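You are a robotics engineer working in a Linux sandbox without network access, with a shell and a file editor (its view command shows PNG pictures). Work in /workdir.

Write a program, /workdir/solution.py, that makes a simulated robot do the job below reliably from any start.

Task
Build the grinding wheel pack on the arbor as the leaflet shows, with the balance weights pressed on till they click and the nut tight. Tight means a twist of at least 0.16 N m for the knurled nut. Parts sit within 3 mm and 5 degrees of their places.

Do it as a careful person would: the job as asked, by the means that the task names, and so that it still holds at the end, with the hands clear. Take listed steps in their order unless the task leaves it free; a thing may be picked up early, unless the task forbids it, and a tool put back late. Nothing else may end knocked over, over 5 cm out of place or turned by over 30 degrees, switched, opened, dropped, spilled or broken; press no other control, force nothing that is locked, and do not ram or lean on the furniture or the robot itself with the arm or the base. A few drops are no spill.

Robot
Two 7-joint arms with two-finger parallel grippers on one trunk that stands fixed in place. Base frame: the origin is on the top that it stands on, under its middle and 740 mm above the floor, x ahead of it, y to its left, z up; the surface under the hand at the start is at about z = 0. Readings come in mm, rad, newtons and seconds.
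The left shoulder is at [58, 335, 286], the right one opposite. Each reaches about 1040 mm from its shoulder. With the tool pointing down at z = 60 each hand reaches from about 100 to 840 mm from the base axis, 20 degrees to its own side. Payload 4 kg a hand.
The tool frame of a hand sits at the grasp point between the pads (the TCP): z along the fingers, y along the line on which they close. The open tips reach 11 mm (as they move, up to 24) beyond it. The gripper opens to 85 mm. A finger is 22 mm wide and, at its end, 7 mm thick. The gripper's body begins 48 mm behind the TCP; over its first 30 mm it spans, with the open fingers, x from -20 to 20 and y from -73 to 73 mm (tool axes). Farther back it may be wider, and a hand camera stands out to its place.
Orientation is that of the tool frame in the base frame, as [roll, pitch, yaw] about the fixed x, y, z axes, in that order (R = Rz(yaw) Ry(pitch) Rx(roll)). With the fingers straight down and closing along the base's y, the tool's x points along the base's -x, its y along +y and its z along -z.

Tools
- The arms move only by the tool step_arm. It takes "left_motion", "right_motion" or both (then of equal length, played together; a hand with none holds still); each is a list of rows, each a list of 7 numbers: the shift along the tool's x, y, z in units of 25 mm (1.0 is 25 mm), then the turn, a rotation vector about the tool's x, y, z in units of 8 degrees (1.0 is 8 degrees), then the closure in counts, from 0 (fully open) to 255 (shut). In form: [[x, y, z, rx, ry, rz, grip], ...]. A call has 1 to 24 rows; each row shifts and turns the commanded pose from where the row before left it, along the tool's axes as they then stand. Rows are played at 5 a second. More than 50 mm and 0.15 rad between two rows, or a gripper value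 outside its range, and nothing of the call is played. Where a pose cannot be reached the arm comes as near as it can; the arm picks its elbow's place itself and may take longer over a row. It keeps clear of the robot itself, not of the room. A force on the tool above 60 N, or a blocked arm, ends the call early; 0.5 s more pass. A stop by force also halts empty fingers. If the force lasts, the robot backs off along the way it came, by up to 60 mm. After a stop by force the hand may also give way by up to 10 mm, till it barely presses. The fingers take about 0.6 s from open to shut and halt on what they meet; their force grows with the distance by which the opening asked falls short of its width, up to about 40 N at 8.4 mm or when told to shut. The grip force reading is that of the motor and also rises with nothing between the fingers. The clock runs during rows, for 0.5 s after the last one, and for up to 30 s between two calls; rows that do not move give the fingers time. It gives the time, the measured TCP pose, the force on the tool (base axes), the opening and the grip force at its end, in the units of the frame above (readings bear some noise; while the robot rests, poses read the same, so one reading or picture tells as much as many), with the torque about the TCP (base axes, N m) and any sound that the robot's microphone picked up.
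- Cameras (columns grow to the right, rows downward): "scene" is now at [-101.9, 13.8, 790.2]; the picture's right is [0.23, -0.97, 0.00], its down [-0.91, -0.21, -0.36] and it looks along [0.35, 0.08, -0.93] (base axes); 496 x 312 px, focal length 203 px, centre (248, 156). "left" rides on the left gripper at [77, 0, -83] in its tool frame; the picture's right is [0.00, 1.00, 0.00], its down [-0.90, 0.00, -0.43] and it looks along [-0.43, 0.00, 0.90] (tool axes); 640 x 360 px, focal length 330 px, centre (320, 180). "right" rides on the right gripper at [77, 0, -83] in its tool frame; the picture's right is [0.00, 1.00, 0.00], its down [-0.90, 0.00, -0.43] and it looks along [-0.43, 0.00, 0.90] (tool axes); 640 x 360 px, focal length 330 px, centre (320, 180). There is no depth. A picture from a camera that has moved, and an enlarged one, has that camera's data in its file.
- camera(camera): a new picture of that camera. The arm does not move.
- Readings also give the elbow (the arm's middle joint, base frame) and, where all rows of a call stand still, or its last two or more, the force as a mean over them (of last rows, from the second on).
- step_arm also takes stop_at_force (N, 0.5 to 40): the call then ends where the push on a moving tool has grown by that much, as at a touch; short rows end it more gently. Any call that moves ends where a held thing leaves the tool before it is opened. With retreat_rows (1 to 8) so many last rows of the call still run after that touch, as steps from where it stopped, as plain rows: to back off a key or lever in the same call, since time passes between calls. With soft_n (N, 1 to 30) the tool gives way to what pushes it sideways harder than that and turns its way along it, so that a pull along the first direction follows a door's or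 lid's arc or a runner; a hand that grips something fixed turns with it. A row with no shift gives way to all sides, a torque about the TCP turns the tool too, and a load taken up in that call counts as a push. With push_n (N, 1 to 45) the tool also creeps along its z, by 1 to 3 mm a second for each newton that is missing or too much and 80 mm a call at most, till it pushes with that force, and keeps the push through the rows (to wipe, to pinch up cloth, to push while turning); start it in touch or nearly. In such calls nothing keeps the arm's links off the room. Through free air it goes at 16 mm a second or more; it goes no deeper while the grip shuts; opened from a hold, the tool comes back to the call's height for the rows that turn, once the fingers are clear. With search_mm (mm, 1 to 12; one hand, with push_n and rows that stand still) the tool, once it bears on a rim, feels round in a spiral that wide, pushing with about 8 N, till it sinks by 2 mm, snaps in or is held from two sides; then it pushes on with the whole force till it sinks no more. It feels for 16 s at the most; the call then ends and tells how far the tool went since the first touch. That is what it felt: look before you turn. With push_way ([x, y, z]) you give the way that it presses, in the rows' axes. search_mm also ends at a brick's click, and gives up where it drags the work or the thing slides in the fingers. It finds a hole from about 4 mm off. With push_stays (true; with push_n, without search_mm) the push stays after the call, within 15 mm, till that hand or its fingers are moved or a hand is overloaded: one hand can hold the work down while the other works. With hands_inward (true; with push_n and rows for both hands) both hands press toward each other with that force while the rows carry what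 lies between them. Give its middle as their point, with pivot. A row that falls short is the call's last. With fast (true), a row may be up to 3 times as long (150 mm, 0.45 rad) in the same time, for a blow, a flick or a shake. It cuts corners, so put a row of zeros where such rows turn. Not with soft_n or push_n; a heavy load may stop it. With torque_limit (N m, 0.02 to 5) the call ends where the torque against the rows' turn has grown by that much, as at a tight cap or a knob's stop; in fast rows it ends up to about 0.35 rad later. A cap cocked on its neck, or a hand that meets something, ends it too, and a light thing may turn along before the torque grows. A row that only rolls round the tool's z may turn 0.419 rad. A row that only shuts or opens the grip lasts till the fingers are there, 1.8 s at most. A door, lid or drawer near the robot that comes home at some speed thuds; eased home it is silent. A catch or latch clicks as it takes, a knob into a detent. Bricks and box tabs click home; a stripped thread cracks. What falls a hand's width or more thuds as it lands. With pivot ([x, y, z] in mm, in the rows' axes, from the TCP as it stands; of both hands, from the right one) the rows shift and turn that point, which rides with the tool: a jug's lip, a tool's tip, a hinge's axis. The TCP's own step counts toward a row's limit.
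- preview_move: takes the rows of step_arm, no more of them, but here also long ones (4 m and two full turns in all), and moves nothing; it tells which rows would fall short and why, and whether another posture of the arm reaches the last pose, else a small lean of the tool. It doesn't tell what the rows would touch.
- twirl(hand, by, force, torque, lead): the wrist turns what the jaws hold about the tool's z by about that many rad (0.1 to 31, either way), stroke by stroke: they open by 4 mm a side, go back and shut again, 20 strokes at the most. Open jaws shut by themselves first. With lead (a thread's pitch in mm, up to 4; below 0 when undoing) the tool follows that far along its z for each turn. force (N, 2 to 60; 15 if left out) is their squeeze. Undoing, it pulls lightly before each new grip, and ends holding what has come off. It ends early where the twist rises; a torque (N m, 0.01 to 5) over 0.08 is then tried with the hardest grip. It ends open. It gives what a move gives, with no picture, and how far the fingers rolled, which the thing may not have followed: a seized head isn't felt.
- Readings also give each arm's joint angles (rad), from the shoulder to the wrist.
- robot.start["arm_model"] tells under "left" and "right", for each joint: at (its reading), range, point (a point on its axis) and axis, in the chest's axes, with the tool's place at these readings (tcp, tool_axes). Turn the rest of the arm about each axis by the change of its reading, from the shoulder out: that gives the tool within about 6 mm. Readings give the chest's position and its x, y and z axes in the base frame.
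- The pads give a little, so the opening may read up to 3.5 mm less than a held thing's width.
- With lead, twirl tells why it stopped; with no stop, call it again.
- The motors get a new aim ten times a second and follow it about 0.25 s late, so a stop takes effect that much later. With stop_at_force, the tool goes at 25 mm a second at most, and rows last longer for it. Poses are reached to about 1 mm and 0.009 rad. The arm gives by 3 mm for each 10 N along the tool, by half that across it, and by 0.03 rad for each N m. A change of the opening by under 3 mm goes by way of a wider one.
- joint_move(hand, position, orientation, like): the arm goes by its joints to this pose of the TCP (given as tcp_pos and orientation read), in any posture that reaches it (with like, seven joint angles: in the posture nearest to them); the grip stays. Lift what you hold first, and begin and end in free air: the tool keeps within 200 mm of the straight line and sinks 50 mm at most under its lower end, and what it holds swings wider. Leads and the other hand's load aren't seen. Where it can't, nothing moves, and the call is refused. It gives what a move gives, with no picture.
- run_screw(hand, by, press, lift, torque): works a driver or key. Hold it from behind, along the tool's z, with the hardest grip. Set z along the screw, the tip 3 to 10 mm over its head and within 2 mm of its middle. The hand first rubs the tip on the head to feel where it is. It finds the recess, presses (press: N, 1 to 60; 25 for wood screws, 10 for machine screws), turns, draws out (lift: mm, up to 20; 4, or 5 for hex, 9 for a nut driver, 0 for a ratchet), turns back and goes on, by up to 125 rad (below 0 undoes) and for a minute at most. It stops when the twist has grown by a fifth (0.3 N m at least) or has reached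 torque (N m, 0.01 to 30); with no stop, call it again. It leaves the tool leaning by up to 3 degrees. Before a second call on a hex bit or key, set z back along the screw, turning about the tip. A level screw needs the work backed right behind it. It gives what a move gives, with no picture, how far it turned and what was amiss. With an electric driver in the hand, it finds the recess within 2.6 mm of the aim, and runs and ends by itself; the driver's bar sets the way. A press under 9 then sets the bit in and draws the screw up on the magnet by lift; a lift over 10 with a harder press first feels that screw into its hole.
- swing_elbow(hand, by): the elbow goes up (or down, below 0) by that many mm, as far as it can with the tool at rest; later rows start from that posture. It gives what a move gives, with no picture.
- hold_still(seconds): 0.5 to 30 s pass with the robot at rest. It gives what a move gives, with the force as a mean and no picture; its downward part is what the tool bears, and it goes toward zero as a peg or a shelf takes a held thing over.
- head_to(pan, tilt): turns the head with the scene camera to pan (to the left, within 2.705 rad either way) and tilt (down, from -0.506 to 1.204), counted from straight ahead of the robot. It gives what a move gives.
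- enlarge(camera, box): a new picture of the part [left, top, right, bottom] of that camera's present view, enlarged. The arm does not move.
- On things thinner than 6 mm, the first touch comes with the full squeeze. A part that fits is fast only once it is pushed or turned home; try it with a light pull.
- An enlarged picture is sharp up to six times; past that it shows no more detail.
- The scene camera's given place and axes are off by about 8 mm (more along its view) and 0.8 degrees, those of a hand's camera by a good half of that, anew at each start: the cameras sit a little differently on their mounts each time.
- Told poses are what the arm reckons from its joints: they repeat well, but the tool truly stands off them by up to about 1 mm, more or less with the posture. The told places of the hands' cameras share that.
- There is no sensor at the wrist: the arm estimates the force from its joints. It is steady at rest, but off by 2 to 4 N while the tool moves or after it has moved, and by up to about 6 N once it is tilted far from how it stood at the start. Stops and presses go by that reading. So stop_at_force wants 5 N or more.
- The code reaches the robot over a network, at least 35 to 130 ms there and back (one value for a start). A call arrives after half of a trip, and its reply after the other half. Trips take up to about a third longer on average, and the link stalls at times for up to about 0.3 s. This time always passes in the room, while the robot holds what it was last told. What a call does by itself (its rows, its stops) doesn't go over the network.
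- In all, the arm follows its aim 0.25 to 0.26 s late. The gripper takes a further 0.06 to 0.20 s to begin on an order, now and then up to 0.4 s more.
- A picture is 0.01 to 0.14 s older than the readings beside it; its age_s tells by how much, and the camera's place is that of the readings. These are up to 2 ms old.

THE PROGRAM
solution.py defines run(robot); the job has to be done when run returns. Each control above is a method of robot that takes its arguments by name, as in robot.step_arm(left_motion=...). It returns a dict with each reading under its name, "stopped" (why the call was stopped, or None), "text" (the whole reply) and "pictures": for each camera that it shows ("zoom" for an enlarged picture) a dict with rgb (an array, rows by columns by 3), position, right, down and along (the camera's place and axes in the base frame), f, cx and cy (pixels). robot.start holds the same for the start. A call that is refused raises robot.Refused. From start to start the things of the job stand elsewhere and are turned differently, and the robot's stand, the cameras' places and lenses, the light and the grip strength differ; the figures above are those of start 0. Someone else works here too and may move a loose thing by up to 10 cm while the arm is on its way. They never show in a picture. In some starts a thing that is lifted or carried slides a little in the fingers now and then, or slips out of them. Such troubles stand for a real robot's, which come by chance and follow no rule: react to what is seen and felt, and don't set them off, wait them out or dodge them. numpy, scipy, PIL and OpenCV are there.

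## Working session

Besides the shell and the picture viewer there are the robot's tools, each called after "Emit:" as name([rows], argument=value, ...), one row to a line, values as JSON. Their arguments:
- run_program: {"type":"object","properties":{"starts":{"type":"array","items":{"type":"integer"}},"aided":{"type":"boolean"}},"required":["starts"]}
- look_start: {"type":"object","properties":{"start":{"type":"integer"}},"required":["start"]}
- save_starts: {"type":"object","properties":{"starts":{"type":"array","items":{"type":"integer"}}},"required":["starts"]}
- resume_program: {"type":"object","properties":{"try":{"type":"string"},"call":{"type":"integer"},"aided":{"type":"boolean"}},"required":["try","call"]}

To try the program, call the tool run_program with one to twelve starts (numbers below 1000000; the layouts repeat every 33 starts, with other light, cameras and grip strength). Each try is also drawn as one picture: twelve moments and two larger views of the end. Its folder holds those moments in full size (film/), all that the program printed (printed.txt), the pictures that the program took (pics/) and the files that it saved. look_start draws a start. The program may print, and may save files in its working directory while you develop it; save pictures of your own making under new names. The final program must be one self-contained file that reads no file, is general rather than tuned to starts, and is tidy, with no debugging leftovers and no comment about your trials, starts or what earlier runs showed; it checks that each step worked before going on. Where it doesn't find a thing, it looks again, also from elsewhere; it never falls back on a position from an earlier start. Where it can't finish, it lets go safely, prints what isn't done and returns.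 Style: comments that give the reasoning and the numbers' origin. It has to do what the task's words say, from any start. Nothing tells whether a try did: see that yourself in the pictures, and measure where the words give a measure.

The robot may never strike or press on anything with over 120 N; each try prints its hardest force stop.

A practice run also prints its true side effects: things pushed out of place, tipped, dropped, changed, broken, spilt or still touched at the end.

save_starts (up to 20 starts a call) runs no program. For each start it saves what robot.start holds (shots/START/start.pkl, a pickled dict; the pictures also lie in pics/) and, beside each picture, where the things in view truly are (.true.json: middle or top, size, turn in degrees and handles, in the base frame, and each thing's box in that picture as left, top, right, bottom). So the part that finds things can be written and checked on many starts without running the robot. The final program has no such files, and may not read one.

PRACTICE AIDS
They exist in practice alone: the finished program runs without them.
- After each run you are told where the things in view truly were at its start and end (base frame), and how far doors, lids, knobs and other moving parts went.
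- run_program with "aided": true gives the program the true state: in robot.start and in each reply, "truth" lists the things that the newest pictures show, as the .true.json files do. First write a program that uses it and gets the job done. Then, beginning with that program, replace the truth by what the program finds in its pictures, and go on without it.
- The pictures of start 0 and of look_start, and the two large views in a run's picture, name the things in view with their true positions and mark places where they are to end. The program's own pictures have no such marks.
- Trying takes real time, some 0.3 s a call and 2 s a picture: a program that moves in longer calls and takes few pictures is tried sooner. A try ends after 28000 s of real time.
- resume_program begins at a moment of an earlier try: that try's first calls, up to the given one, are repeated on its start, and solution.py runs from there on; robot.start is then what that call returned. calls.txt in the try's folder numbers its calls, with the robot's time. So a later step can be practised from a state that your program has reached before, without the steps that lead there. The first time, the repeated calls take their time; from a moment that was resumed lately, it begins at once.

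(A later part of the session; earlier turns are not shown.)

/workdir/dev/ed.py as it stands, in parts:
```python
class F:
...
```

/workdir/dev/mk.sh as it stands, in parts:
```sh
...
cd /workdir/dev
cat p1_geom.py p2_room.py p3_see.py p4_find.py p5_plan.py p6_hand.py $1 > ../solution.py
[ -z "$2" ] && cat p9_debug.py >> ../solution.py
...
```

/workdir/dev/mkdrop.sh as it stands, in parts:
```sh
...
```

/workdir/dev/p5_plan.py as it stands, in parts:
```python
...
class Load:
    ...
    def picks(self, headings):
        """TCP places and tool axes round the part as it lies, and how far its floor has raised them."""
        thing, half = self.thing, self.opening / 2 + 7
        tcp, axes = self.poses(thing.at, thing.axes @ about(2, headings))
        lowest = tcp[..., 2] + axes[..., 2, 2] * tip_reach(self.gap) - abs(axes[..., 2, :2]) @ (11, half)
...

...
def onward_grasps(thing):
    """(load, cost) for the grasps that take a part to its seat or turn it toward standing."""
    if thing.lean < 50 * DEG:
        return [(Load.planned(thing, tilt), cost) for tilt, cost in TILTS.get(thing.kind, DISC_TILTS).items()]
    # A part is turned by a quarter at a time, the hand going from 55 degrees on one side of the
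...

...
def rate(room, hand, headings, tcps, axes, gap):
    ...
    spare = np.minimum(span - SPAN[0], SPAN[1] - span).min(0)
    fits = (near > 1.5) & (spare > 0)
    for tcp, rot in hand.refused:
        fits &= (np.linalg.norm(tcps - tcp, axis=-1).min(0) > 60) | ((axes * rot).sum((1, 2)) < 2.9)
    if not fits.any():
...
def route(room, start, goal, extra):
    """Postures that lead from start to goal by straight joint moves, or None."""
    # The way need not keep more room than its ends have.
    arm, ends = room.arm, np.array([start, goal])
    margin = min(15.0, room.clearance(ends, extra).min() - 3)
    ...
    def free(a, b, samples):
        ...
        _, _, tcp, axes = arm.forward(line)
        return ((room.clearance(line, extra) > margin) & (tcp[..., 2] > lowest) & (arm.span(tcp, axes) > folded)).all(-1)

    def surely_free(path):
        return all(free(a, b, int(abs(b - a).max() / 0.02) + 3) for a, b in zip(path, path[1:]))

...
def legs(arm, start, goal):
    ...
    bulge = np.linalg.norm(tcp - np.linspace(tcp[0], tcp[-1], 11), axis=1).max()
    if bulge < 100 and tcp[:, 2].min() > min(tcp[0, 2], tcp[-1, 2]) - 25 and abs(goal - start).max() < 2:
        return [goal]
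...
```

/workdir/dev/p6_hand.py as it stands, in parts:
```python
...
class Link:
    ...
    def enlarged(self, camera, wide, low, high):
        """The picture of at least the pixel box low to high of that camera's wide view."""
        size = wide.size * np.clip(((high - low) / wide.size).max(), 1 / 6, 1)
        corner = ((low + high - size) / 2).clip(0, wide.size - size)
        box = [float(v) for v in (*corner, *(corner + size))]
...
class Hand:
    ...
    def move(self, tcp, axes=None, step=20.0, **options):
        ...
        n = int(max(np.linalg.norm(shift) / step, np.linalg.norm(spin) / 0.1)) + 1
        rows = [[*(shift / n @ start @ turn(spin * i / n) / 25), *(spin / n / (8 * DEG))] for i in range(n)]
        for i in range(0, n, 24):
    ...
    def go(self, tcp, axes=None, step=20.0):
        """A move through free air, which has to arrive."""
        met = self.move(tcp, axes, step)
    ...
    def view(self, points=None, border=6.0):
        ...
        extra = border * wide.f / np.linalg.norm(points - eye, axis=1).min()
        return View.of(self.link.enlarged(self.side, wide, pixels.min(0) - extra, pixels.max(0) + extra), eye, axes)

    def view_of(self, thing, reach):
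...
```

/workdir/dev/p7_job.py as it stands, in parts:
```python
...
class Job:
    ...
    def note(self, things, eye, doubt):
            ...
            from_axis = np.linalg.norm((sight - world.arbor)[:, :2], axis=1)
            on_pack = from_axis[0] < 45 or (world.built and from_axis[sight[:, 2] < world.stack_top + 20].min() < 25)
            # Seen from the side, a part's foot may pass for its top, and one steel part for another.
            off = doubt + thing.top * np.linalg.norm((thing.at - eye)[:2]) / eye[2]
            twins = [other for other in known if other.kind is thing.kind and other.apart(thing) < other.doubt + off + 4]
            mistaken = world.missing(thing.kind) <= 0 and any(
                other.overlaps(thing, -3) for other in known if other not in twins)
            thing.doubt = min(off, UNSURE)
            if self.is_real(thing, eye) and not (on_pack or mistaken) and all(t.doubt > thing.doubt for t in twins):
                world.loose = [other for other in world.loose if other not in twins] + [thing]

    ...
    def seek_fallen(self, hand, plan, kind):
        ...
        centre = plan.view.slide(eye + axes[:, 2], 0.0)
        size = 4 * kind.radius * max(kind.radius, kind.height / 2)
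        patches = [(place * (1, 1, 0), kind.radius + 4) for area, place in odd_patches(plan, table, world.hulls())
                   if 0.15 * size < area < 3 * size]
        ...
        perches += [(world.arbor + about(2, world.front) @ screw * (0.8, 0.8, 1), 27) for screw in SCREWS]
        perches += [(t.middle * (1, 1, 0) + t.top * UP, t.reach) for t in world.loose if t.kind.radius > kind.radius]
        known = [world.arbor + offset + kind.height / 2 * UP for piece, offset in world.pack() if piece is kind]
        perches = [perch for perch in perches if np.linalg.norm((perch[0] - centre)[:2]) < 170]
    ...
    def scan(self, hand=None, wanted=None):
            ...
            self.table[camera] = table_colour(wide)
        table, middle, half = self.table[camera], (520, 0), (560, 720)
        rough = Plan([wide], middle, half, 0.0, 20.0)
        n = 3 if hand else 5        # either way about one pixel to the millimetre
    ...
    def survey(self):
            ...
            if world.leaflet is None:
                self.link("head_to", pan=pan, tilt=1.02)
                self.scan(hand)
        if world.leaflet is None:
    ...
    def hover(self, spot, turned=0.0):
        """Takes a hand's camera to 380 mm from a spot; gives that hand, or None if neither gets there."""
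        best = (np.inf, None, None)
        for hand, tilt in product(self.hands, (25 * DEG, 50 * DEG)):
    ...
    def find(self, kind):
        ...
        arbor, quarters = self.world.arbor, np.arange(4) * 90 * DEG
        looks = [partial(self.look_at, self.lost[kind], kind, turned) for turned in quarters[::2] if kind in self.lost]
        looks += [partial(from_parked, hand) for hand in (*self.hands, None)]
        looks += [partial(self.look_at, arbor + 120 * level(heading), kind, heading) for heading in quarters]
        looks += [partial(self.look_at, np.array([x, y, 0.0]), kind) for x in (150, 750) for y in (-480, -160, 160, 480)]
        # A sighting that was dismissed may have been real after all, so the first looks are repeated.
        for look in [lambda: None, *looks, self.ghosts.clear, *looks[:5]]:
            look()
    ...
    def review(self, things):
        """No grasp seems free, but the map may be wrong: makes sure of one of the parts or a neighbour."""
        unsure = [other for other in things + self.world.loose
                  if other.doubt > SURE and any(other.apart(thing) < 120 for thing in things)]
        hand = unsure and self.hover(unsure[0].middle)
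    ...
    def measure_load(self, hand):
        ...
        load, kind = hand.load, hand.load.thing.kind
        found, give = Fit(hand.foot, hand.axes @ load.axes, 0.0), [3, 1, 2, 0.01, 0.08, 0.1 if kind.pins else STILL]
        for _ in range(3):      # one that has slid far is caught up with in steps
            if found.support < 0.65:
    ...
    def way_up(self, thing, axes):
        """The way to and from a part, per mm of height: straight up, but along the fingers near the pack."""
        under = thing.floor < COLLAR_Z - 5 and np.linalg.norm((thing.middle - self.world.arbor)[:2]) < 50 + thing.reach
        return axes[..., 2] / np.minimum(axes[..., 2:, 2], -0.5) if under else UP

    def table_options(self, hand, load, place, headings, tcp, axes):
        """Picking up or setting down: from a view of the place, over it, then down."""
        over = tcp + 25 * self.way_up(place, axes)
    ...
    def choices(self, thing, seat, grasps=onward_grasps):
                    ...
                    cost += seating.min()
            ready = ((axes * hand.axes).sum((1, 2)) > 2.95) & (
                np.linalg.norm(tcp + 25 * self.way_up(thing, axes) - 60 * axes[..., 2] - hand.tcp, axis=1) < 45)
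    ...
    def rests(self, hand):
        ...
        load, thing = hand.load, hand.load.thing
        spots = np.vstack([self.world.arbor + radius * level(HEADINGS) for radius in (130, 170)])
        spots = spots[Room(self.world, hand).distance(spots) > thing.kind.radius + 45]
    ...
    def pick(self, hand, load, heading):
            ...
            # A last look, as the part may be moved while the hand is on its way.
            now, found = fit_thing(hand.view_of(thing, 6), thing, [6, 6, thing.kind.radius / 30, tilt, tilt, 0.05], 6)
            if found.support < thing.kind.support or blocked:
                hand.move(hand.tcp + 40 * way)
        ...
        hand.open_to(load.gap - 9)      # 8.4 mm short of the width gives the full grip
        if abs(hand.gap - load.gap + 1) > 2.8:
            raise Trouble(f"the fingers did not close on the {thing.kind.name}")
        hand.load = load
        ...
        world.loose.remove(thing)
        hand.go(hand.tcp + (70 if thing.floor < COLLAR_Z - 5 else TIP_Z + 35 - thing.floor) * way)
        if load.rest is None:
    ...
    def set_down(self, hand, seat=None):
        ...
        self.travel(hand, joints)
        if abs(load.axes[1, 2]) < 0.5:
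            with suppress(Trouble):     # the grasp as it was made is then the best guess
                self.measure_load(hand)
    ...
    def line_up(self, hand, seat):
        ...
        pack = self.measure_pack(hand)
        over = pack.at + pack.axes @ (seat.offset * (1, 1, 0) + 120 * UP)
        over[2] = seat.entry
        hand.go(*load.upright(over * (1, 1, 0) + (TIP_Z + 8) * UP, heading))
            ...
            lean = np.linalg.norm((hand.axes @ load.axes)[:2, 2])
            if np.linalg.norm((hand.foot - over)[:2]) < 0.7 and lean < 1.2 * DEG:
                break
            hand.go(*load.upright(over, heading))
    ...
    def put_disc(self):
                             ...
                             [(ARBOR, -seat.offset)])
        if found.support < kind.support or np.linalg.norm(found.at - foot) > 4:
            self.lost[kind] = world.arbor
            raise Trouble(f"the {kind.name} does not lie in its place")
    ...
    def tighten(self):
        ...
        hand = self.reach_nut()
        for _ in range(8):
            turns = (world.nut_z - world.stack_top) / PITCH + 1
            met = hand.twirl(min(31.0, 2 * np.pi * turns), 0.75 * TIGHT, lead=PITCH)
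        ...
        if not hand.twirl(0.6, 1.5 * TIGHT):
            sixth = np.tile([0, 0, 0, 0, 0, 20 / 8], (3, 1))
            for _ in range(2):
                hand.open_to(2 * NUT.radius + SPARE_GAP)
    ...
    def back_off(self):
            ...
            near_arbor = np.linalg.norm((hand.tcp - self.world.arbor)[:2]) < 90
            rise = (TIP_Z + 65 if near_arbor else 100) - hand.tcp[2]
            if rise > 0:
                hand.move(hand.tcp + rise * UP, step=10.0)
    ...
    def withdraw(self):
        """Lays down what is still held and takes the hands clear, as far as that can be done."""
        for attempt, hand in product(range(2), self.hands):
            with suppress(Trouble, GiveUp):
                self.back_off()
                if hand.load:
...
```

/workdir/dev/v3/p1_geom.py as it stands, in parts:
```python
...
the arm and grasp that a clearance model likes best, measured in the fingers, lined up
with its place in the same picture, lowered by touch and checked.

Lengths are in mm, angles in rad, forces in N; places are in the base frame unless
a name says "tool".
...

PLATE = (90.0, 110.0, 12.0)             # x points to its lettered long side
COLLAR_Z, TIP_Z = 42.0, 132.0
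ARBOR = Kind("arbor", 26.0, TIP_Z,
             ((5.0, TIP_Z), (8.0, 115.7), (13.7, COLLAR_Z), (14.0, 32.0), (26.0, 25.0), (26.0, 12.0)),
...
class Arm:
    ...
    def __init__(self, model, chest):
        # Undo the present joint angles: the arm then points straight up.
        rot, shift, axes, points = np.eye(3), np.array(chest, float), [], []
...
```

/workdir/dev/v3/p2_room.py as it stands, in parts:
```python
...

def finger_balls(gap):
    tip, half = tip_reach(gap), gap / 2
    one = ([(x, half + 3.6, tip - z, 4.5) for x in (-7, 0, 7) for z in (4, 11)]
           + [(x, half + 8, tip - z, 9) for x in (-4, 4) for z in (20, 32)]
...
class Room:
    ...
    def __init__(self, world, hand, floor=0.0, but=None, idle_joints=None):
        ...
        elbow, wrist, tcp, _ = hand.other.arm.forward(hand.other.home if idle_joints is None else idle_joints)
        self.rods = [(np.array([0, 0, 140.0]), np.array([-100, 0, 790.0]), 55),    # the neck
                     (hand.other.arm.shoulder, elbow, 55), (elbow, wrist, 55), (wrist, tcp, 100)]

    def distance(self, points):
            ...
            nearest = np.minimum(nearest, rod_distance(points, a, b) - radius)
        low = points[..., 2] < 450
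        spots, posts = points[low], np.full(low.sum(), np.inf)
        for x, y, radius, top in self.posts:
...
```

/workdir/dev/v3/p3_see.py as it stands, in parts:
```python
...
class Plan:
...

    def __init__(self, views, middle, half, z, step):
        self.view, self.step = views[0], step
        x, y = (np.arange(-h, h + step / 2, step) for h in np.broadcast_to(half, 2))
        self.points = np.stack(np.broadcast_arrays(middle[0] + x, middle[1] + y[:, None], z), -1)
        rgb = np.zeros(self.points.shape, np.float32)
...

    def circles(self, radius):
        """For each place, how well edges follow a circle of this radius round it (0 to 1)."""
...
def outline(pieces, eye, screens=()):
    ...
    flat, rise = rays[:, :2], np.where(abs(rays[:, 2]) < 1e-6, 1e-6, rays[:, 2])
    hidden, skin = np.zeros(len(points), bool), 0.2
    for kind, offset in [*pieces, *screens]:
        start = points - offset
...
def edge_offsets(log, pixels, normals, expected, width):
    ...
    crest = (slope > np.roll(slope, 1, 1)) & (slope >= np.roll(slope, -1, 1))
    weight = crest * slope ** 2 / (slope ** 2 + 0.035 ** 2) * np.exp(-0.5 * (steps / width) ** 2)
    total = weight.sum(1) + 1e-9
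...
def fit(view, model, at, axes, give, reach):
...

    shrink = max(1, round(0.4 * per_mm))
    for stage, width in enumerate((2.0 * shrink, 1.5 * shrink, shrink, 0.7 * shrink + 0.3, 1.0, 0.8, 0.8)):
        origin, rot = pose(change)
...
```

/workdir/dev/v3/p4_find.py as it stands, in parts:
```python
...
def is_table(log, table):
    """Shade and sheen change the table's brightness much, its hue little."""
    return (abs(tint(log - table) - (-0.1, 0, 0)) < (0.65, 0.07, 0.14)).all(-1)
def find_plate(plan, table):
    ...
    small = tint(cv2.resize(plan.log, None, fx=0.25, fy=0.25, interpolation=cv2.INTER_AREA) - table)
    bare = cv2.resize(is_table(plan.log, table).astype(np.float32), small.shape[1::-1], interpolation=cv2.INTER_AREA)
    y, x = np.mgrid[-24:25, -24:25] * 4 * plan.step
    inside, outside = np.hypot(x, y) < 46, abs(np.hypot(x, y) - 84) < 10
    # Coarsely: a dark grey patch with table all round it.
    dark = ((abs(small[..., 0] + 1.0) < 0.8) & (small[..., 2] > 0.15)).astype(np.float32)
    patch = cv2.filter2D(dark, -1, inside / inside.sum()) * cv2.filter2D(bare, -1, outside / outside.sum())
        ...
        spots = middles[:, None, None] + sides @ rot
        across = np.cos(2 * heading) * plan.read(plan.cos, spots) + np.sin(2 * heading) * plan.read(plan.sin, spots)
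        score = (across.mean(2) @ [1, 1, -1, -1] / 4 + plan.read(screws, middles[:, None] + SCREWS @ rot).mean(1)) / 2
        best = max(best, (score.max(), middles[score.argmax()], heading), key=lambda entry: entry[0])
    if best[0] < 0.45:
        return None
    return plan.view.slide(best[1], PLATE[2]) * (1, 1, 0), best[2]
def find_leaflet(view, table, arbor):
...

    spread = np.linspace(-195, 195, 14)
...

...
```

```bash
cd /workdir && awk '/Next: put on the back/,/Next: put on the green/' runs/034_start36/log.txt | cut -c1-190 | head -100
```

```text
Next: put on the back flange.
   plan left back flange mid [ 601.67 -168.85    4.5 ] floor 0.0 lean 0 head 0 spin 0 tilt 45 cost 7.2 phi 270 rest None gap 44.0 14.0 
  #28 34.9 joint_move l  [601.7, -119.4, 92.0] F[1.9, 1.7, 0.6] T-0.1 gap 85.2/0.0  dq 0.05
  #29 36.1 step_arm l  [601.7, -119.2, 91.8] F[2.1, 2.5, 0.9] T-0.09 gap 58.3/0.1  
   pose005 sup 0.98 n 134 back flange mid [ 604.48 -164.91    4.5 ] floor 0.0 lean 0 head 0 spin 0 from [ 601.67 -168.85    4.5 ] reach 16
   pose006 sup 0.99 n 133 back flange mid [ 604.47 -164.93    4.5 ] floor 0.0 lean 0 head 0 spin 0 from [ 604.48 -164.91    4.5 ] reach 4
   plan left back flange mid [ 604.47 -164.93    4.5 ] floor 0.0 lean 0 head 0 spin 0 tilt 45 cost 1.7 phi 270 rest None gap 44.0 14.0 ready
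  #33 38.1 step_arm l  [604.7, -157.6, 47.0] F[-0.8, 2.0, -2.3] T-0.07 gap 58.3/0.1  
  #34 39.6 step_arm l {'stop_at_force': 8} [604.1, -156.7, 24.3] F[-1.7, 2.2, -1.9] T0.16 gap 58.3/0.0  
   fit007 sup 0.99 at [ 604.58 -165.6     4.66] moved [ 0.11 -0.67  0.16] turned [ 0.01  0.   -0.  ]
  #36 41.4 step_arm l  [603.9, -158.0, 24.8] F[-0.9, 1.6, 0.1] T0.17 gap 43.9/41.6  
  #37 43.4 step_arm l  [604.5, -157.1, 94.7] F[-2.0, 2.8, 0.1] T-0.03 gap 35.3/0.1 {'stopped': 'row 4 (left hand): the held thing left the tool'} 
Trouble: the back flange slipped out of the fingers.
  #38 44.7 step_arm l  [604.5, -157.1, 94.6] F[-2.2, 2.4, 0.9] T-0.02 gap 49.2/0.1  
  #39 45.5 step_arm l  [604.2, -157.1, 100.2] F[-0.6, 2.2, -1.8] T-0.02 gap 49.2/0.1  
  #40 48.2 joint_move l  [641.9, -19.4, 233.4] F[0.9, 1.8, -2.1] T0.02 gap 49.2/0.2  dq 0.06
   scan left [476.88 -22.04   0.  ] [('cream whe', 368, 84, 12), ('green whe', 564, 90, 12), ('balance f', 676, 4, 12), ('pink whee', 107, 33, 12), ('knurled n', 262, -18, 12), ('spacer ri',
   plan left back flange mid [ 606.89 -162.47    4.5 ] floor 0.0 lean 0 head 0 spin 0 tilt 45 cost 6.8 phi 270 rest None gap 44.0 14.0 
  #51 54.2 joint_move l  [606.8, -112.4, 91.7] F[-0.4, 1.3, -1.9] T-0.03 gap 49.2/0.1  dq 0.04
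  #52 55.3 step_arm l  [606.8, -112.3, 91.5] F[-0.5, 1.3, -1.4] T0.01 gap 58.3/0.1  
   pose008 sup 0.97 n 136 back flange mid [ 604.68 -165.41    4.5 ] floor 0.0 lean 0 head 0 spin 0 from [ 606.89 -162.47    4.5 ] reach 14
   pose009 sup 0.98 n 136 back flange mid [ 604.69 -165.4     4.5 ] floor 0.0 lean 0 head 0 spin 0 from [ 604.68 -165.41    4.5 ] reach 4
   plan left back flange mid [ 604.69 -165.4     4.5 ] floor 0.0 lean 0 head 0 spin 0 tilt 45 cost 1.7 phi 270 rest None gap 44.0 14.0 ready
  #56 57.4 step_arm l  [605.4, -158.5, 47.3] F[1.0, 1.7, 0.3] T-0.17 gap 58.3/0.1  
  #57 59.0 step_arm l {'stop_at_force': 8} [604.5, -158.2, 24.8] F[-0.6, 2.2, -0.5] T0.17 gap 58.3/0.0  
   fit010 sup 0.98 at [ 605.01 -166.37    5.18] moved [ 0.32 -0.97  0.68] turned [ 0.01  0.   -0.  ]
  #59 60.9 step_arm l  [604.1, -157.8, 24.9] F[-2.5, 1.4, 0.7] T0.19 gap 43.9/41.6  
  #60 63.4 step_arm l  [604.3, -157.9, 94.1] F[-1.9, 2.0, -2.0] T0.17 gap 34.8/0.1 {'stopped': 'row 4 (left hand): the held thing left the tool'} 
Trouble: the back flange slipped out of the fingers.
  #61 64.8 step_arm l  [604.3, -157.9, 94.0] F[-1.8, 2.3, -1.4] T0.12 gap 48.7/0.0  
  #62 65.7 step_arm l  [604.1, -158.1, 100.4] F[1.7, 3.5, -1.2] T-0.29 gap 48.7/0.0  
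  #63 68.3 joint_move l  [641.3, -19.2, 232.7] F[-0.4, 1.3, -0.7] T0.08 gap 48.7/0.1  dq 0.06
   scan left [476.88 -22.04   0.  ] [('cream whe', 368, 84, 12), ('green whe', 564, 90, 12), ('pink whee', 107, 33, 12), ('knurled n', 262, -18, 12), ('spacer ri', 431, -205, 12), ('balance 
   plan left back flange mid [ 591.84 -163.47    4.5 ] floor 0.0 lean 0 head 0 spin 0 tilt 45 cost 6.9 phi 270 rest None gap 44.0 14.0 
  #74 74.5 joint_move l  [591.5, -113.8, 92.0] F[0.2, 2.1, -2.0] T-0.1 gap 48.7/0.2  dq 0.05
  #75 75.7 step_arm l  [591.3, -113.8, 91.5] F[1.4, 1.0, -1.3] T-0.37 gap 58.1/0.0  
   pose011 sup 0.97 n 134 back flange mid [ 589.75 -165.72    4.5 ] floor 0.0 lean 0 head 0 spin 0 from [ 591.84 -163.47    4.5 ] reach 14
   pose012 sup 0.99 n 134 back flange mid [ 589.74 -165.72    4.5 ] floor -0.0 lean 0 head 0 spin 0 from [ 589.75 -165.72    4.5 ] reach 4
   plan left back flange mid [ 589.74 -165.72    4.5 ] floor -0.0 lean 0 head 0 spin 0 tilt 45 cost 1.7 phi 270 rest None gap 44.0 14.0 ready
  #79 77.8 step_arm l  [590.1, -158.5, 47.5] F[-0.4, 2.3, -0.2] T0.02 gap 58.1/0.1  
  #80 79.4 step_arm l {'stop_at_force': 8} [589.8, -158.4, 24.2] F[0.6, 0.7, -2.5] T0.03 gap 58.1/0.1  
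   fit013 sup 0.05 at [ 583.75 -163.1     4.23] moved [-5.99  2.62 -0.27] turned [-0. -0.  0.]
  #82 80.8 step_arm l  [589.3, -158.3, 63.8] F[-1.2, 1.2, -1.4] T0.04 gap 58.1/0.1  
Trouble: the back flange is not between the fingers.
  #83 82.0 step_arm l  [590.1, -158.0, 64.9] F[-1.1, 2.1, -2.1] T0.16 gap 72.0/0.1  
  #84 83.5 step_arm l  [590.1, -158.0, 99.4] F[1.5, 2.0, -1.4] T-0.24 gap 72.0/0.1  
   plan left back flange mid [ 589.74 -165.72    4.5 ] floor -0.0 lean 0 head 0 spin 0 tilt 45 cost 1.7 phi 270 rest None gap 44.0 14.0 ready
  #85 84.6 joint_move l  [589.6, -115.7, 92.3] F[-0.4, 1.1, 0.7] T0.03 gap 72.0/0.0  dq 0.05
  #86 85.7 step_arm l  [589.6, -115.8, 92.3] F[0.1, 1.2, 0.3] T0.02 gap 58.1/0.1  
   pose014 sup 0.00 n 111 back flange mid [ 599.3  -155.77   21.13] floor -0.0 lean 59 head -157 spin -2 from [ 589.74 -165.72    4.5 ] reach 13
   plan left back flange mid [ 491.24 -156.96    4.5 ] floor 0.0 lean 0 head 0 spin 0 tilt 45 cost 7.9 phi 30 rest None gap 44.0 14.0 
  #89 91.6 joint_move l  [692.5, -242.7, 122.1] F[1.1, 1.8, 0.5] T-0.36 gap 58.1/0.1  dq 0.01
  #90 95.6 joint_move l  [447.9, -182.1, 91.8] F[0.6, 2.7, 1.2] T-0.37 gap 58.1/0.2  dq 0.03
  #91 96.5 step_arm l  [448.1, -182.2, 92.1] F[1.0, 2.2, 1.6] T-0.33 gap 58.1/0.1  
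   pose015 sup 0.99 n 133 back flange mid [ 490.3  -159.99    4.5 ] floor 0.0 lean 0 head 0 spin 0 from [ 491.24 -156.96    4.5 ] reach 13
   pose016 sup 0.99 n 134 back flange mid [ 490.31 -160.01    4.5 ] floor 0.0 lean 0 head 0 spin 0 from [ 490.3  -159.99    4.5 ] reach 4
   plan left back flange mid [ 490.31 -160.01    4.5 ] floor 0.0 lean 0 head 0 spin 0 tilt 45 cost 2.4 phi 30 rest None gap 44.0 14.0 ready
  #95 98.7 step_arm l  [483.9, -163.0, 47.2] F[2.6, 2.2, 1.9] T-0.25 gap 58.1/0.1  
  #96 100.2 step_arm l {'stop_at_force': 8} [484.0, -164.3, 24.1] F[1.2, 1.9, 0.7] T-0.32 gap 58.1/0.0  
   fit017 sup 0.99 at [ 491.38 -159.44    4.53] moved [1.07 0.56 0.03] turned [-0.01  0.01  0.  ]
  #98 102.2 step_arm l  [483.9, -164.3, 24.1] F[1.3, 2.1, 1.3] T-0.48 gap 43.9/41.8  
  #99 103.6 step_arm l  [484.0, -164.3, 94.0] F[-0.7, 1.6, 1.0] T-0.38 gap 43.9/42.2  
   fit018 sup 0.98 at [ 491.57 -159.9    69.8 ] moved [ 0.1  -0.45 -0.11] turned [-0.11  0.46  0.  ]
  #101 107.3 joint_move l  [431.3, -98.1, 180.1] F[-0.1, 2.1, -0.6] T-0.35 gap 43.9/42.3  dq 0.01
  #102 109.1 joint_move l  [421.4, -7.3, 170.3] F[1.1, 1.8, -2.3] T-0.49 gap 43.9/42.4  dq 0.01
   fit019 sup 0.99 at [430.25  -9.57 146.22] moved [ 0.05 -0.03 -0.09] turned [-0.05 -0.04 -0.  ]
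   fit020 sup 0.75 at [478.72 -20.07  -0.22] moved [ 1.84  1.97 -0.22] turned [-0.01 -0.01  0.73]
   fit021 sup 0.86 at [477.63 -20.05  -0.06] moved [-1.09  0.01 -0.06] turned [-0.02  0.44 -0.17]
  #105 110.7 step_arm l  [470.4, -17.9, 163.7] F[-0.3, 0.8, -0.4] T-0.18 gap 43.9/42.2  
   fit022 sup 0.97 at [479.   -20.21 139.57] moved [-0.01 -0.02 -0.07] turned [-0.17  0.04 -0.  ]
  #107 115.9 step_arm l {'stop_at_force': 10} [470.6, -18.1, 66.0] F[-0.5, 3.3, 1.0] T-0.3 gap 43.9/42.2 {'stopped': 'row 6 (left hand): force'} 
  #108 117.2 step_arm l  [470.4, -18.4, 65.8] F[-0.8, 2.2, 0.6] T-0.22 gap 57.6/0.1  
  #109 119.2 step_arm l  [470.1, -18.2, 186.2] F[-0.1, 3.7, 1.4] T-0.5 gap 57.6/0.1  
   fit023 sup 0.98 at [477.7  -20.46  41.86] moved [-0.84 -0.44 -0.14] turned [-0.45 -0.29  0.  ]
Next: put on the green wheel.
```

```bash
cd /workdir && cat dev/drop.py; cp solution.py dev/solution_034_debug.py; mkdir -p dev/v4; cp dev/p*.py dev/v4/
```

```text
# ---- development only: let parts fall on purpose to practise the recovery ----
_rng = np.random.default_rng()
_drops = dict(DROPS)
_line0 = Job.line_up
def _line(self, hand, seat):
    if _drops.get(seat.kind.name, 0) > 0:
        _drops[seat.kind.name] -= 1
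        load = hand.load
        o = self.seat_options(hand, load, seat)
        path = route(Room(self.world, hand), hand.joints, o.best()[1], load.balls())
        share = min(1.0, _rng.uniform(0.0, SHARE))
        line = np.concatenate([np.linspace(a, b, 20) for a, b in zip([hand.joints] + path, path)])
        k = int(share * (len(line) - 1))
        self.park(hand.other)
        hand.follow(path[:k // 20] + [line[k]])
        t = _rng.normal(0, TUMBLE, 2).clip(-1, 1)
        hand.counts = int(255 * (1 - (load.gap + 8) / 85)); hand.load = None
        v = _rng.normal(0, 0.15, 2)
        hand.rows([[v[0], v[1], 0, t[0] * .3, t[1], 0]] * 3)
        print(f"! dropped {seat.kind.name} at {hand.tcp.round()} share {share:.2f}")
        raise Slipped(seat.kind, hand.tcp * (1, 1, 0))
    return _line0(self, hand, seat)
Job.line_up = _line
_insp0 = Job.inspect
def _insp(self, hand, thing):
    t = _insp0(self, hand, thing)
    if t and t.kind is WEIGHT and _drops.get('flip', 0) > 0 and t.lean == 0:
        _drops['flip'] -= 1
        t.marked = True; f = t.flipped(); t.at, t.axes = f.at, f.axes
        print('! flipping a weight on purpose')
    return t
Job.inspect = _insp
_pw0 = Job.put_weight
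_later = _drops.pop('later', 0)
def _pw(self):
    _pw0(self)
    if self.world.weights == 1: _drops['balance weight'] = _later
Job.put_weight = _pw
_over = dict(_drops.pop('over', {}))
_line1 = Job.line_up
def _line2(self, hand, seat):
    r = _line1(self, hand, seat)
    if _over.get(seat.kind.name, 0) > 0:
        _over[seat.kind.name] -= 1
        load, hand.load = hand.load, None
        hand.open_to(load.opening)
        print(f"! dropped {seat.kind.name} over its seat")
        raise Slipped(seat.kind, hand.tcp * (1, 1, 0))
    return r
Job.line_up = _line2
_tw0 = Hand.twirl
def _tw(self, by, torque, **o):
    r = _tw0(self, by, torque, **o)
    if _drops.get('nutaway', 0) > 0:
        _drops['nutaway'] -= 1
        raise Trouble("forced after a twirl")
    return r
Hand.twirl = _tw
_ml0 = Job.measure_pack
def _ml(self, hand):
    if hand.load and _drops.get('quit') == hand.load.thing.kind.name:
        raise GiveUp("forced while holding")
    return _ml0(self, hand)
Job.measure_pack = _ml
```

```bash
cd /workdir && dev/mk.sh p7_job.py nodebug; awk '{ if (length($0)>115) print FILENAME": "FNR": "length($0) }' dev/p[1-7]_*.py; awk '{n=length($0); if(n>100)a++; if(n>110)b++; if(n>120)c++} END{print a,b,c,NR}' solution.py; grep -n -i "trial\|debug\|earlier\|run [0-9]\|start [0-9]\|layout" solution.py; cat dev/ed.py; python3 - <<'E'
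import ast,re
src=open('/workdir/solution.py').read()
t=ast.parse(src)
names=set()
for n in ast.walk(t):
    if isinstance(n,(ast.FunctionDef,ast.ClassDef)): names.add(n.name)
    elif isinstance(n,ast.Name) and isinstance(n.ctx,ast.Store): names.add(n.id)
    elif isinstance(n,ast.alias): names.add((n.asname or n.name).split('.')[0])
    elif isinstance(n,ast.Attribute) and isinstance(n.ctx,ast.Store): names.add(n.attr)
    elif isinstance(n,ast.arg): names.add(n.arg)
print([x for x in names if len(re.findall(r'\b'+x+r'\b',src))<2])
E
```

```text
dev/p4_find.py: 63: 117
dev/p4_find.py: 82: 116
dev/p4_find.py: 83: 118
dev/p4_find.py: 150: 119
dev/p4_find.py: 166: 119
dev/p4_find.py: 252: 117
dev/p5_plan.py: 154: 121
dev/p6_hand.py: 167: 116
dev/p7_job.py: 65: 117
dev/p7_job.py: 68: 121
dev/p7_job.py: 72: 116
dev/p7_job.py: 96: 117
dev/p7_job.py: 196: 119
dev/p7_job.py: 199: 121
dev/p7_job.py: 239: 116
dev/p7_job.py: 267: 119
dev/p7_job.py: 338: 118
121 33 3 1888
class F:
    def __init__(s,n): s.p='/workdir/dev/'+n; s.s=open(s.p).read()
    def sub(s,a,b):
        assert s.s.count(a)==1,(s.s.count(a),a); s.s=s.s.replace(a,b); return s
    def cut(s,a,b,new):
        i=s.s.index(a); j=s.s.index(b,i) if b else len(s.s); s.s=s.s[:i]+new+s.s[j:]; return s
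    def __enter__(s): return s
    def __exit__(s,t,*a):
        if t is None: open(s.p,'w').write(s.s)
['__call__', '__repr__']
```

```bash
cd /workdir/dev && cat > e50.py <<'E'
from ed import F
with F('p1_geom.py') as f:
    f.sub('''with its place in the same picture, lowered by touch and checked.

Lengths''', '''with its place in the same picture, lowered by touch and checked.  A step that fails
raises Trouble; the hands then back off, the map is renewed and the step is taken again.

Lengths''')
    f.sub('''COLLAR_Z, TIP_Z = 42.0, 132.0
''', '''COLLAR_Z, TIP_Z = 42.0, 132.0           # the shoulder that bears the pack, and the thread's end
''')
    f.sub('''PLATE = (90.0, 110.0, 12.0)             # x points to its lettered long side''',
          '''PLATE = (90.0, 110.0, 12.0)             # the arbor's base; x points to its lettered long side''')
    f.sub('''        """Undo''', '''        """Undo''') if 0 else None
    f.sub('''        # Undo the present joint angles: the arm then points straight up.''',
          '''        # Undo the present joint angles: the arm then points straight up, and its lengths can be read off.''')
with F('p2_room.py') as f:
    f.sub('''def finger_balls(gap):
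''', '''def finger_balls(gap):
    """The fingers as balls: pads of 22 by 7 mm, as on the data sheet, and the links behind them."""
''')
    f.sub('''        self.rods = [(np.array([0, 0, 140.0]), np.array([-100, 0, 790.0]), 55),    # the neck
''', '''        # Rods (end, end, radius): the neck up to the head camera, and the idle arm.
        self.rods = [(np.array([0, 0, 140.0]), np.array([-100, 0, 790.0]), 55),
''')
    f.sub('''        low = points[..., 2] < 450
''', '''        low = points[..., 2] < 450      # the posts end well below that
''')
with F('p3_see.py') as f:
    f.sub('''    def circles(self, radius):''', '''    def circles(self, radius):''')
    f.sub('''    def __init__(self, views, middle, half, z, step):
        self.view, self.step = views[0], step
''', '''    def __init__(self, views, middle, half, z, step):
        """The plane lies at height z and reaches half to each side of middle, step mm to a cell."""
        self.view, self.step = views[0], step
''')
    f.sub('''    hidden, skin = np.zeros(len(points), bool), 0.2
''', '''    hidden, skin = np.zeros(len(points), bool), 0.2     # the skin keeps a solid from hiding its own rim
''')
    f.sub('''    weight = crest * slope''', '''    # A step of 3.5 % a pixel, a few times the grain, counts half; so does one a width away.
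    weight = crest * slope''')
    f.sub('''    shrink = max(1, round(0.4 * per_mm))
''', '''    # Coarse to fine, from pixels of some 0.4 mm, about a chamfer's width, down to the picture's own.
    shrink = max(1, round(0.4 * per_mm))
''')
with F('p4_find.py') as f:
    f.sub('''    bare = cv2.resize(is_table(plan.log, table).astype(np.float32), small.shape[1::-1], interpolation=cv2.INTER_AREA)
    y, x = np.mgrid[-24:25, -24:25] * 4 * plan.step
    inside, outside = np.hypot(x, y) < 46, abs(np.hypot(x, y) - 84) < 10
    # Coarsely: a dark grey patch with table all round it.
''', '''    bare = is_table(plan.log, table).astype(np.float32)
    bare = cv2.resize(bare, small.shape[1::-1], interpolation=cv2.INTER_AREA)
    # Coarsely: a dark grey patch as wide as the plate, with table all round beyond its corners.
    y, x = np.mgrid[-24:25, -24:25] * 4 * plan.step
    inside, outside = np.hypot(x, y) < 46, abs(np.hypot(x, y) - 84) < 10
''')
    f.sub('''        across = np.cos(2 * heading) * plan.read(plan.cos, spots) + np.sin(2 * heading) * plan.read(plan.sin, spots)
        score = (across.mean(2) @ [1, 1, -1, -1] / 4 + plan.read(screws, middles[:, None] + SCREWS @ rot).mean(1)) / 2
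        best = max(best, (score.max(), middles[score.argmax()], heading), key=lambda entry: entry[0])
    if best[0] < 0.45:
''', '''        across = (np.cos(2 * heading) * plan.read(plan.cos, spots)
                  + np.sin(2 * heading) * plan.read(plan.sin, spots))
        heads = plan.read(screws, middles[:, None] + SCREWS @ rot)
        score = (across.mean(2) @ [1, 1, -1, -1] / 4 + heads.mean(1)) / 2
        best = max(best, (score.max(), middles[score.argmax()], heading), key=lambda entry: entry[0])
    if best[0] < 0.45:      # about half of its edges have to show
''')
    f.sub('''    """Shade and sheen change the table's brightness much, its hue little."""''',
          '''    """Shade and sheen change the table's brightness by up to a factor of two, its hue by a tenth."""''')
    f.sub('''    spread = np.linspace(-195, 195, 14)
''', '''    # Where the print has what, in mm on the card.
    spread = np.linspace(-195, 195, 14)
''')
    f.sub('''    def score(places):
''', '''    def score(places):
        """Each cue is clipped so that none decides alone; together they make about 2 at best."""
''')
    f.sub('''    """The kind of a part of that shape whose face has this tint against the table, or None."""
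''', '''    """The kind of a part of that shape whose face has this tint against the table, or None.

    The limits lie about midway between the tints of the kinds.  The table is beige, so
    against it steel looks blue and only the brass of a weight looks yellow.
    """
''')
    f.sub('''    found = []
    for shape, outer, bore, least in ((GREEN, 28.7, 8.8, 0.45), (BACK, 21.7, 8.8, 0.5), (SPACER, 17.7, 8.8, 0.6),
                                      (NUT, 15.7, 6.8, 0.6), (WEIGHT, 5.8, 3.0, 0.45)):
''', '''    # The radii of rim and bore, midway on their chamfers, and the least share of both that has to
    # show; that is higher for the shapes that colour does not tell apart.
    shapes = ((GREEN, 28.7, 8.8, 0.45), (BACK, 21.7, 8.8, 0.5), (SPACER, 17.7, 8.8, 0.6),
              (NUT, 15.7, 6.8, 0.6), (WEIGHT, 5.8, 3.0, 0.45))
    found = []
    for shape, outer, bore, least in shapes:
''')
    f.sub('''            rim = bore + (outer - bore) * np.array([0.65, 0.85] if shape is GREEN else [0.3, 0.8])
            face, hole = (tint(np.median(plan.ring(place, *radii), axis=0) - ground) for radii in (rim, (0, bore / 2)))
''', '''            # A wheel shows its colour only outside its label.
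            rim = bore + (outer - bore) * np.array([0.65, 0.85] if shape is GREEN else [0.3, 0.8])
            face, hole = (tint(np.median(plan.ring(place, *radii), axis=0) - ground)
                          for radii in (rim, (0, bore / 2)))
''')
    f.sub('''    odd = cv2.morphologyEx((plan.seen & ~is_table(plan.log, table)).astype(np.uint8), cv2.MORPH_CLOSE, np.ones((3, 3)))
''', '''    odd = (plan.seen & ~is_table(plan.log, table)).astype(np.uint8)
    odd = cv2.morphologyEx(odd, cv2.MORPH_CLOSE, np.ones((3, 3)))
''')
    f.sub('''    _, _, stats, middles = cv2.connectedComponentsWithStats(cv2.morphologyEx(odd, cv2.MORPH_OPEN, np.ones((4, 4))))
''', '''    odd = cv2.morphologyEx(odd, cv2.MORPH_OPEN, np.ones((4, 4)))    # no part is thinner than that
    _, _, stats, middles = cv2.connectedComponentsWithStats(odd)
''')
    f.sub('''    if found.support < 0.75:
        leans''', '''    if found.support < 0.75:    # a right guess shows more of its edges than that
        leans''')
    f.sub('''    shift = min((view.slide(thing.middle, thing.middle[2] - thing.floor + z) - thing.middle for z in (0.0, spot[2])),
                key=np.linalg.norm)
''', '''    rests = [view.slide(thing.middle, thing.middle[2] - thing.floor + z) for z in (0.0, spot[2])]
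    shift = min(rests - thing.middle, key=np.linalg.norm)
''')
with F('p5_plan.py') as f:
    f.sub('''    fits = (near > 1.5) & (spare > 0)
    for tcp, rot in hand.refused:
''', '''    fits = (near > 1.5) & (spare > 0)       # the tool stands up to 1 mm off its told pose
    for tcp, rot in hand.refused:           # shunned within 60 mm and 18 degrees (a trace of 2.9)
''')
    f.sub('''    # The way need not keep more room than its ends have.
''', '''    # The way keeps 15 mm clear, the TCP 120 mm up and the elbow off its limit, but it need
    # not keep more room than its ends have.
''')
    f.sub('''        return ((room.clearance(line, extra) > margin) & (tcp[..., 2] > lowest) & (arm.span(tcp, axes) > folded)).all(-1)

    def surely_free(path):
''', '''        clear = room.clearance(line, extra) > margin
        return (clear & (tcp[..., 2] > lowest) & (arm.span(tcp, axes) > folded)).all(-1)

    def surely_free(path):
        """Sampled every 0.02 rad, which is 20 mm at full reach."""
''')
    f.sub('''    if bulge < 100 and''', '''    # Half of what joint_move allows itself: 200 mm off the line and 50 mm under its lower end.
    if bulge < 100 and''')
    f.sub('''        thing, half = self.thing, self.opening / 2 + 7
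''', '''        thing, half = self.thing, self.opening / 2 + 7      # a finger is 7 mm thick and 22 wide
''')
    f.sub('''    if thing.lean < 50 * DEG:
''', '''    if thing.lean < 50 * DEG:       # standing, or propped on a neighbour
''')
with F('p6_hand.py') as f:
    f.sub('''        size = wide.size * np.clip(((high - low) / wide.size).max(), 1 / 6, 1)
''', '''        size = wide.size * np.clip(((high - low) / wide.size).max(), 1 / 6, 1)      # sharp up to six times
''')
    f.sub('''        rows = [[*(shift / n @ start''', '''        # A row counts in units of 25 mm and 8 degrees, and a call takes 24 of them.
        rows = [[*(shift / n @ start''')
    f.sub('''        """A move through free air, which has to arrive."""''',
          '''        """A move through free air, which has to arrive; the arm does so to about 1 mm."""''')
    f.sub('''        return View.of(self.link.enlarged(self.side, wide, pixels.min(0) - extra, pixels.max(0) + extra), eye, axes)
''', '''        picture = self.link.enlarged(self.side, wide, pixels.min(0) - extra, pixels.max(0) + extra)
        return View.of(picture, eye, axes)
''')
with F('p7_job.py') as f:
    f.sub('''            on_pack = from_axis[0] < 45 or (world.built and from_axis[sight[:, 2] < world.stack_top + 20].min() < 25)
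''', '''            # What shows on the plate, or in line with the pack, is a piece of those.
            on_pack = from_axis[0] < PLATE[0] / 2 or (
                world.built and from_axis[sight[:, 2] < world.stack_top + 20].min() < 25)
''')
    f.sub('''            twins = [other for other in known if other.kind is thing.kind and other.apart(thing) < other.doubt + off + 4]
''', '''            twins = [other for other in known
                     if other.kind is thing.kind and other.apart(thing) < other.doubt + off + 4]
''')
    f.sub('''            if self.is_real(thing, eye) and not (on_pack or mistaken) and all(t.doubt > thing.doubt for t in twins):
''', '''            surer = all(other.doubt > thing.doubt for other in twins)
            if surer and not (on_pack or mistaken) and self.is_real(thing, eye):
''')
    f.sub('''        size = 4 * kind.radius * max(kind.radius, kind.height / 2)
''', '''        # A patch may be a glint of the part only, or all of it with its shadow.
        size = 4 * kind.radius * max(kind.radius, kind.height / 2)
''')
    f.sub('''        perches += [(t.middle * (1, 1, 0) + t.top * UP, t.reach) for t in world.loose if t.kind.radius > kind.radius]
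''', '''        perches += [(other.middle * (1, 1, 0) + other.top * UP, other.reach)
                    for other in world.loose if other.kind.radius > kind.radius]
''')
    f.sub('''        table, middle, half = self.table[camera], (520, 0), (560, 720)
''', '''        table, middle, half = self.table[camera], (520, 0), (560, 720)      # all that the hands reach
''')
    f.sub('''                self.link("head_to", pan=pan, tilt=1.02)
''', '''                self.link("head_to", pan=pan, tilt=1.02)    # from the trunk to beyond the hands' reach
''')
    f.sub('''        """Takes a hand's camera to 380 mm from a spot; gives that hand, or None if neither gets there."""
''', '''        """Takes a hand's camera over a spot; gives that hand, or None if neither gets there.

        From 380 mm it sees 200 mm to each side of the spot, and the fingers clear the leaflet.
        """
''')
    f.sub('''        looks = [partial(self.look_at, self.lost[kind], kind, turned) for turned in quarters[::2] if kind in self.lost]
''', '''        # Where it was missed, the whole table, round the arbor, then the near and far edges of the reach.
        looks = [partial(self.look_at, self.lost[kind], kind, turned)
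                 for turned in quarters[::2] if kind in self.lost]
''')
    f.sub('''        looks += [partial(self.look_at, np.array([x, y, 0.0]), kind) for x in (150, 750) for y in (-480, -160, 160, 480)]
''', '''        looks += [partial(self.look_at, np.array([x, y, 0.0]), kind)
                  for x, y in product((150, 750), (-480, -160, 160, 480))]
''')
    f.sub('''        unsure = [other for other in things + self.world.loose
''', '''        unsure = [other for other in things + self.world.loose      # the hand spans 120 mm from the TCP
''')
    f.sub('''        found, give = Fit(hand.foot, hand.axes @ load.axes, 0.0), [3, 1, 2, 0.01, 0.08, 0.1 if kind.pins else STILL]
''', '''        # The pads fix it along the line on which they close, and let it turn about that line.
        give = [3, 1, 2, 0.01, 0.08, 0.1 if kind.pins else STILL]
        found = Fit(hand.foot, hand.axes @ load.axes, 0.0)
''')
    f.sub('''        under = thing.floor < COLLAR_Z - 5 and np.linalg.norm((thing.middle - self.world.arbor)[:2]) < 50 + thing.reach
''', '''        from_axis = np.linalg.norm((thing.middle - self.world.arbor)[:2])
        under = thing.floor < COLLAR_Z - 5 and from_axis < 50 + thing.reach
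''')
    f.sub('''        """Picking up or setting down: from a view of the place, over it, then down."""''',
          '''        """Picking up or setting down: from a view of the place, to 25 mm over it, then down."""''')
    f.sub('''            ready = ((axes * hand.axes)''', '''            # A hand that is already there, to within 13 degrees and 45 mm, had best go on.
            ready = ((axes * hand.axes)''')
    f.sub('''        spots = np.vstack([self.world.arbor + radius''', '''        # Far enough from the pack for the hand, and with room for a finger and more all round.
        spots = np.vstack([self.world.arbor + radius''')
    f.sub('''            now, found = fit_thing(hand.view_of(thing, 6), thing, [6, 6, thing.kind.radius / 30, tilt, tilt, 0.05], 6)
''', '''            give = [6, 6, thing.kind.radius / 30, tilt, tilt, 0.05]
            now, found = fit_thing(hand.view_of(thing, 6), thing, give, 6)
''')
    f.sub('''        if abs(hand.gap - load.gap + 1) > 2.8:
''', '''        if abs(hand.gap - load.gap + 1) > 2.8:      # the pads give by up to 3.5 mm
''')
    f.sub('''        hand.go(hand.tcp + (70 if thing.floor''', '''        # Up till it is well over its neighbours or, if it was on the pack, over the thread's end.
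        hand.go(hand.tcp + (70 if thing.floor''')
    f.sub('''        if abs(load.axes[1, 2]) < 0.5:
''', '''        if abs(load.axes[1, 2]) < 0.5:      # held by its ends, it is hidden by the pads
''')
    f.sub('''        over = pack.at + pack.axes @ (seat.offset * (1, 1, 0) + 120 * UP)
''', '''        over = pack.at + pack.axes @ (seat.offset * (1, 1, 0) + 120 * UP)   # where the part has to enter
''')
    f.sub('''            if np.linalg.norm((hand.foot - over)[:2]) < 0.7 and lean < 1.2 * DEG:
''', '''            # The chamfers of a weight and its pin take twice this much; those of the discs more.
            if np.linalg.norm((hand.foot - over)[:2]) < 0.7 and lean < 1.2 * DEG:
''')
    f.sub('''        if found.support < kind.support or np.linalg.norm(found.at - foot) > 4:
''', '''        # The task's 3 mm, and 1 mm for the measuring.
        if found.support < kind.support or np.linalg.norm(found.at - foot) > 4:
''')
    f.sub('''        for _ in range(8):
            turns''', '''        for _ in range(8):      # some six turns in all, and twirl may do as few as one in a call
            turns''')
    f.sub('''            sixth = np.tile([0, 0, 0, 0, 0, 20 / 8], (3, 1))
''', '''            sixth = np.tile([0, 0, 0, 0, 0, 20 / 8], (3, 1))    # of a turn, in rows of 20 degrees
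''')
    f.sub('''            rise = (TIP_Z + 65 if near_arbor else 100) - hand.tcp[2]
''', '''            rise = (TIP_Z + 65 if near_arbor else 100) - hand.tcp[2]    # a held nut then clears what is below
''')
    f.sub('''        for attempt, hand in product(range(2), self.hands):
            with suppress(Trouble, GiveUp):
''', '''        for hand in self.hands * 2:     # one arm may be in the other's way at first
            with suppress(Trouble, GiveUp, ValueError):
''')
E
PYTHONPATH=. python3 e50.py && cd .. && dev/mk.sh p7_job.py nodebug && awk '{ if (length($0)>115) print FNR": "length($0)": "$0 }' solution.py; wc -l solution.py
```

```text
1937 solution.py
```

```bash
cd /workdir/dev && cat > e51.py <<'E'
from ed import F
with F('p3_see.py') as f:
    f.sub("counts half; so does one a width away.", "counts half, and less the farther off it lies.")
with F('p7_job.py') as f:
    f.sub("From 380 mm it sees 200 mm to each side of the spot, and the fingers clear the leaflet.",
          "From 380 mm it sees 200 mm to each side, twice as far as a part may have been moved.")
    f.sub("      # held by its ends, it is hidden by the pads", "      # unless the pads hold it by its ends and so hide it")
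    f.sub("take twice this much;", "take over twice this much;")
E
PYTHONPATH=. python3 e51.py && cd .. && dev/mkdrop.sh "{'quit':'green wheel'}" && tail -5 solution.py
```

```text
def _ml(self, hand):
    if hand.load and _drops.get('quit') == hand.load.thing.kind.name:
        raise GiveUp("forced while holding")
    return _ml0(self, hand)
Job.measure_pack = _ml
```

Emit:
run_program(starts=[44,45])

```text
start 44: the program ran to its end; ended at 93 s after 75 calls; force stops 0; side effects: none; picture: runs/035_start44/film.png
truly, at the start (base frame, mm): back flange middle [236.0, -119.0, 5.0], turned -58.0 degrees; abrasive wheel middle [569.0, -145.0, 7.0], turned -173.0 degrees; spacer ring middle [299.0, -39.0, 5.0], turned 145.0 degrees; abrasive wheel middle [86.0, -169.0, 7.0], turned -140.0 degrees; spacer ring middle [574.0, 61.0, 5.0], turned 0.0 degrees; abrasive wheel middle [437.0, -146.0, 7.0], turned 132.0 degrees; balance flange middle [773.0, -137.0, 9.0], turned -74.0 degrees; balance weight middle [652.0, 47.0, 7.0], turned 51.0 degrees; balance weight middle [508.0, 77.0, 7.0], turned -135.0 degrees; balance weight middle [532.0, 121.0, 7.0], turned -110.0 degrees; knurled nut middle [359.0, -25.0, 15.0], turned 3.0 degrees; leaflet middle [428.0, 290.0, 133.0], turned 8.0 degrees
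truly, at the end (base frame, mm): back flange middle [480.0, -20.0, 47.0], turned -12.0 degrees; abrasive wheel middle [566.0, -168.0, 7.0], turned 173.0 degrees; spacer ring middle [299.0, -39.0, 5.0], turned 145.0 degrees; abrasive wheel middle [86.0, -169.0, 7.0], turned -140.0 degrees; spacer ring middle [574.0, 61.0, 5.0], turned 0.0 degrees; abrasive wheel middle [437.0, -146.0, 7.0], turned 132.0 degrees; balance flange middle [773.0, -137.0, 9.0], turned -74.0 degrees; balance weight middle [652.0, 47.0, 7.0], turned 51.0 degrees; balance weight middle [508.0, 77.0, 7.0], turned -135.0 degrees; balance weight middle [532.0, 121.0, 7.0], turned -110.0 degrees; knurled nut middle [359.0, -25.0, 15.0], turned 3.0 degrees
Giving up: forced while holding.
Not done: put on the green wheel; put on the spacer ring; put on the pink wheel; put on the spacer ring; put o

start 45: the program ran to its end; ended at 90 s after 74 calls; force stops 0; side effects: none; picture: runs/035_start45/film.png
truly, at the start (base frame, mm): back flange middle [668.0, -131.0, 5.0], turned 59.0 degrees; abrasive wheel middle [800.0, 110.0, 7.0], turned 91.0 degrees; spacer ring middle [346.0, 124.0, 5.0], turned -82.0 degrees; abrasive wheel middle [354.0, -159.0, 7.0], turned 164.0 degrees; spacer ring middle [531.0, -180.0, 5.0], turned 26.0 degrees; abrasive wheel middle [434.0, -7.0, 7.0], turned 129.0 degrees; balance flange middle [693.0, -235.0, 9.0], turned 131.0 degrees; balance weight middle [480.0, -112.0, 7.0], turned -35.0 degrees; balance weight middle [708.0, 37.0, 7.0], turned -33.0 degrees; balance weight middle [482.0, 120.0, 7.0], turned 63.0 degrees; knurled nut middle [588.0, 93.0, 15.0], turned 53.0 degrees; leaflet middle [580.0, 295.0, 133.0], turned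 5.0 degrees
truly, at the end (base frame, mm): back flange middle [580.0, -19.0, 47.0], turned 74.0 degrees; abrasive wheel middle [728.0, -104.0, 7.0], turned 76.0 degrees; spacer ring middle [346.0, 124.0, 5.0], turned -82.0 degrees; abrasive wheel middle [354.0, -159.0, 7.0], turned 164.0 degrees; spacer ring middle [531.0, -180.0, 5.0], turned 26.0 degrees; abrasive wheel middle [434.0, -7.0, 7.0], turned 129.0 degrees; balance flange middle [693.0, -235.0, 9.0], turned 131.0 degrees; balance weight middle [480.0, -112.0, 7.0], turned -35.0 degrees; balance weight middle [708.0, 37.0, 7.0], turned -33.0 degrees; balance weight middle [482.0, 120.0, 7.0], turned 63.0 degrees; knurled nut middle [588.0, 93.0, 15.0], turned 53.0 degrees
Giving up: forced while holding.
Not done: put on the green wheel; put on the spacer ring; put on the pink wheel; put on the spacer ring; put o
```

```bash
cd /workdir && dev/mk.sh p7_job.py && mkdir -p dev/v5 && cp dev/p*.py dev/v5/ && df -h /workdir | tail -1
```

```text
/dev/vda        252G   11G   71G  13% /
```

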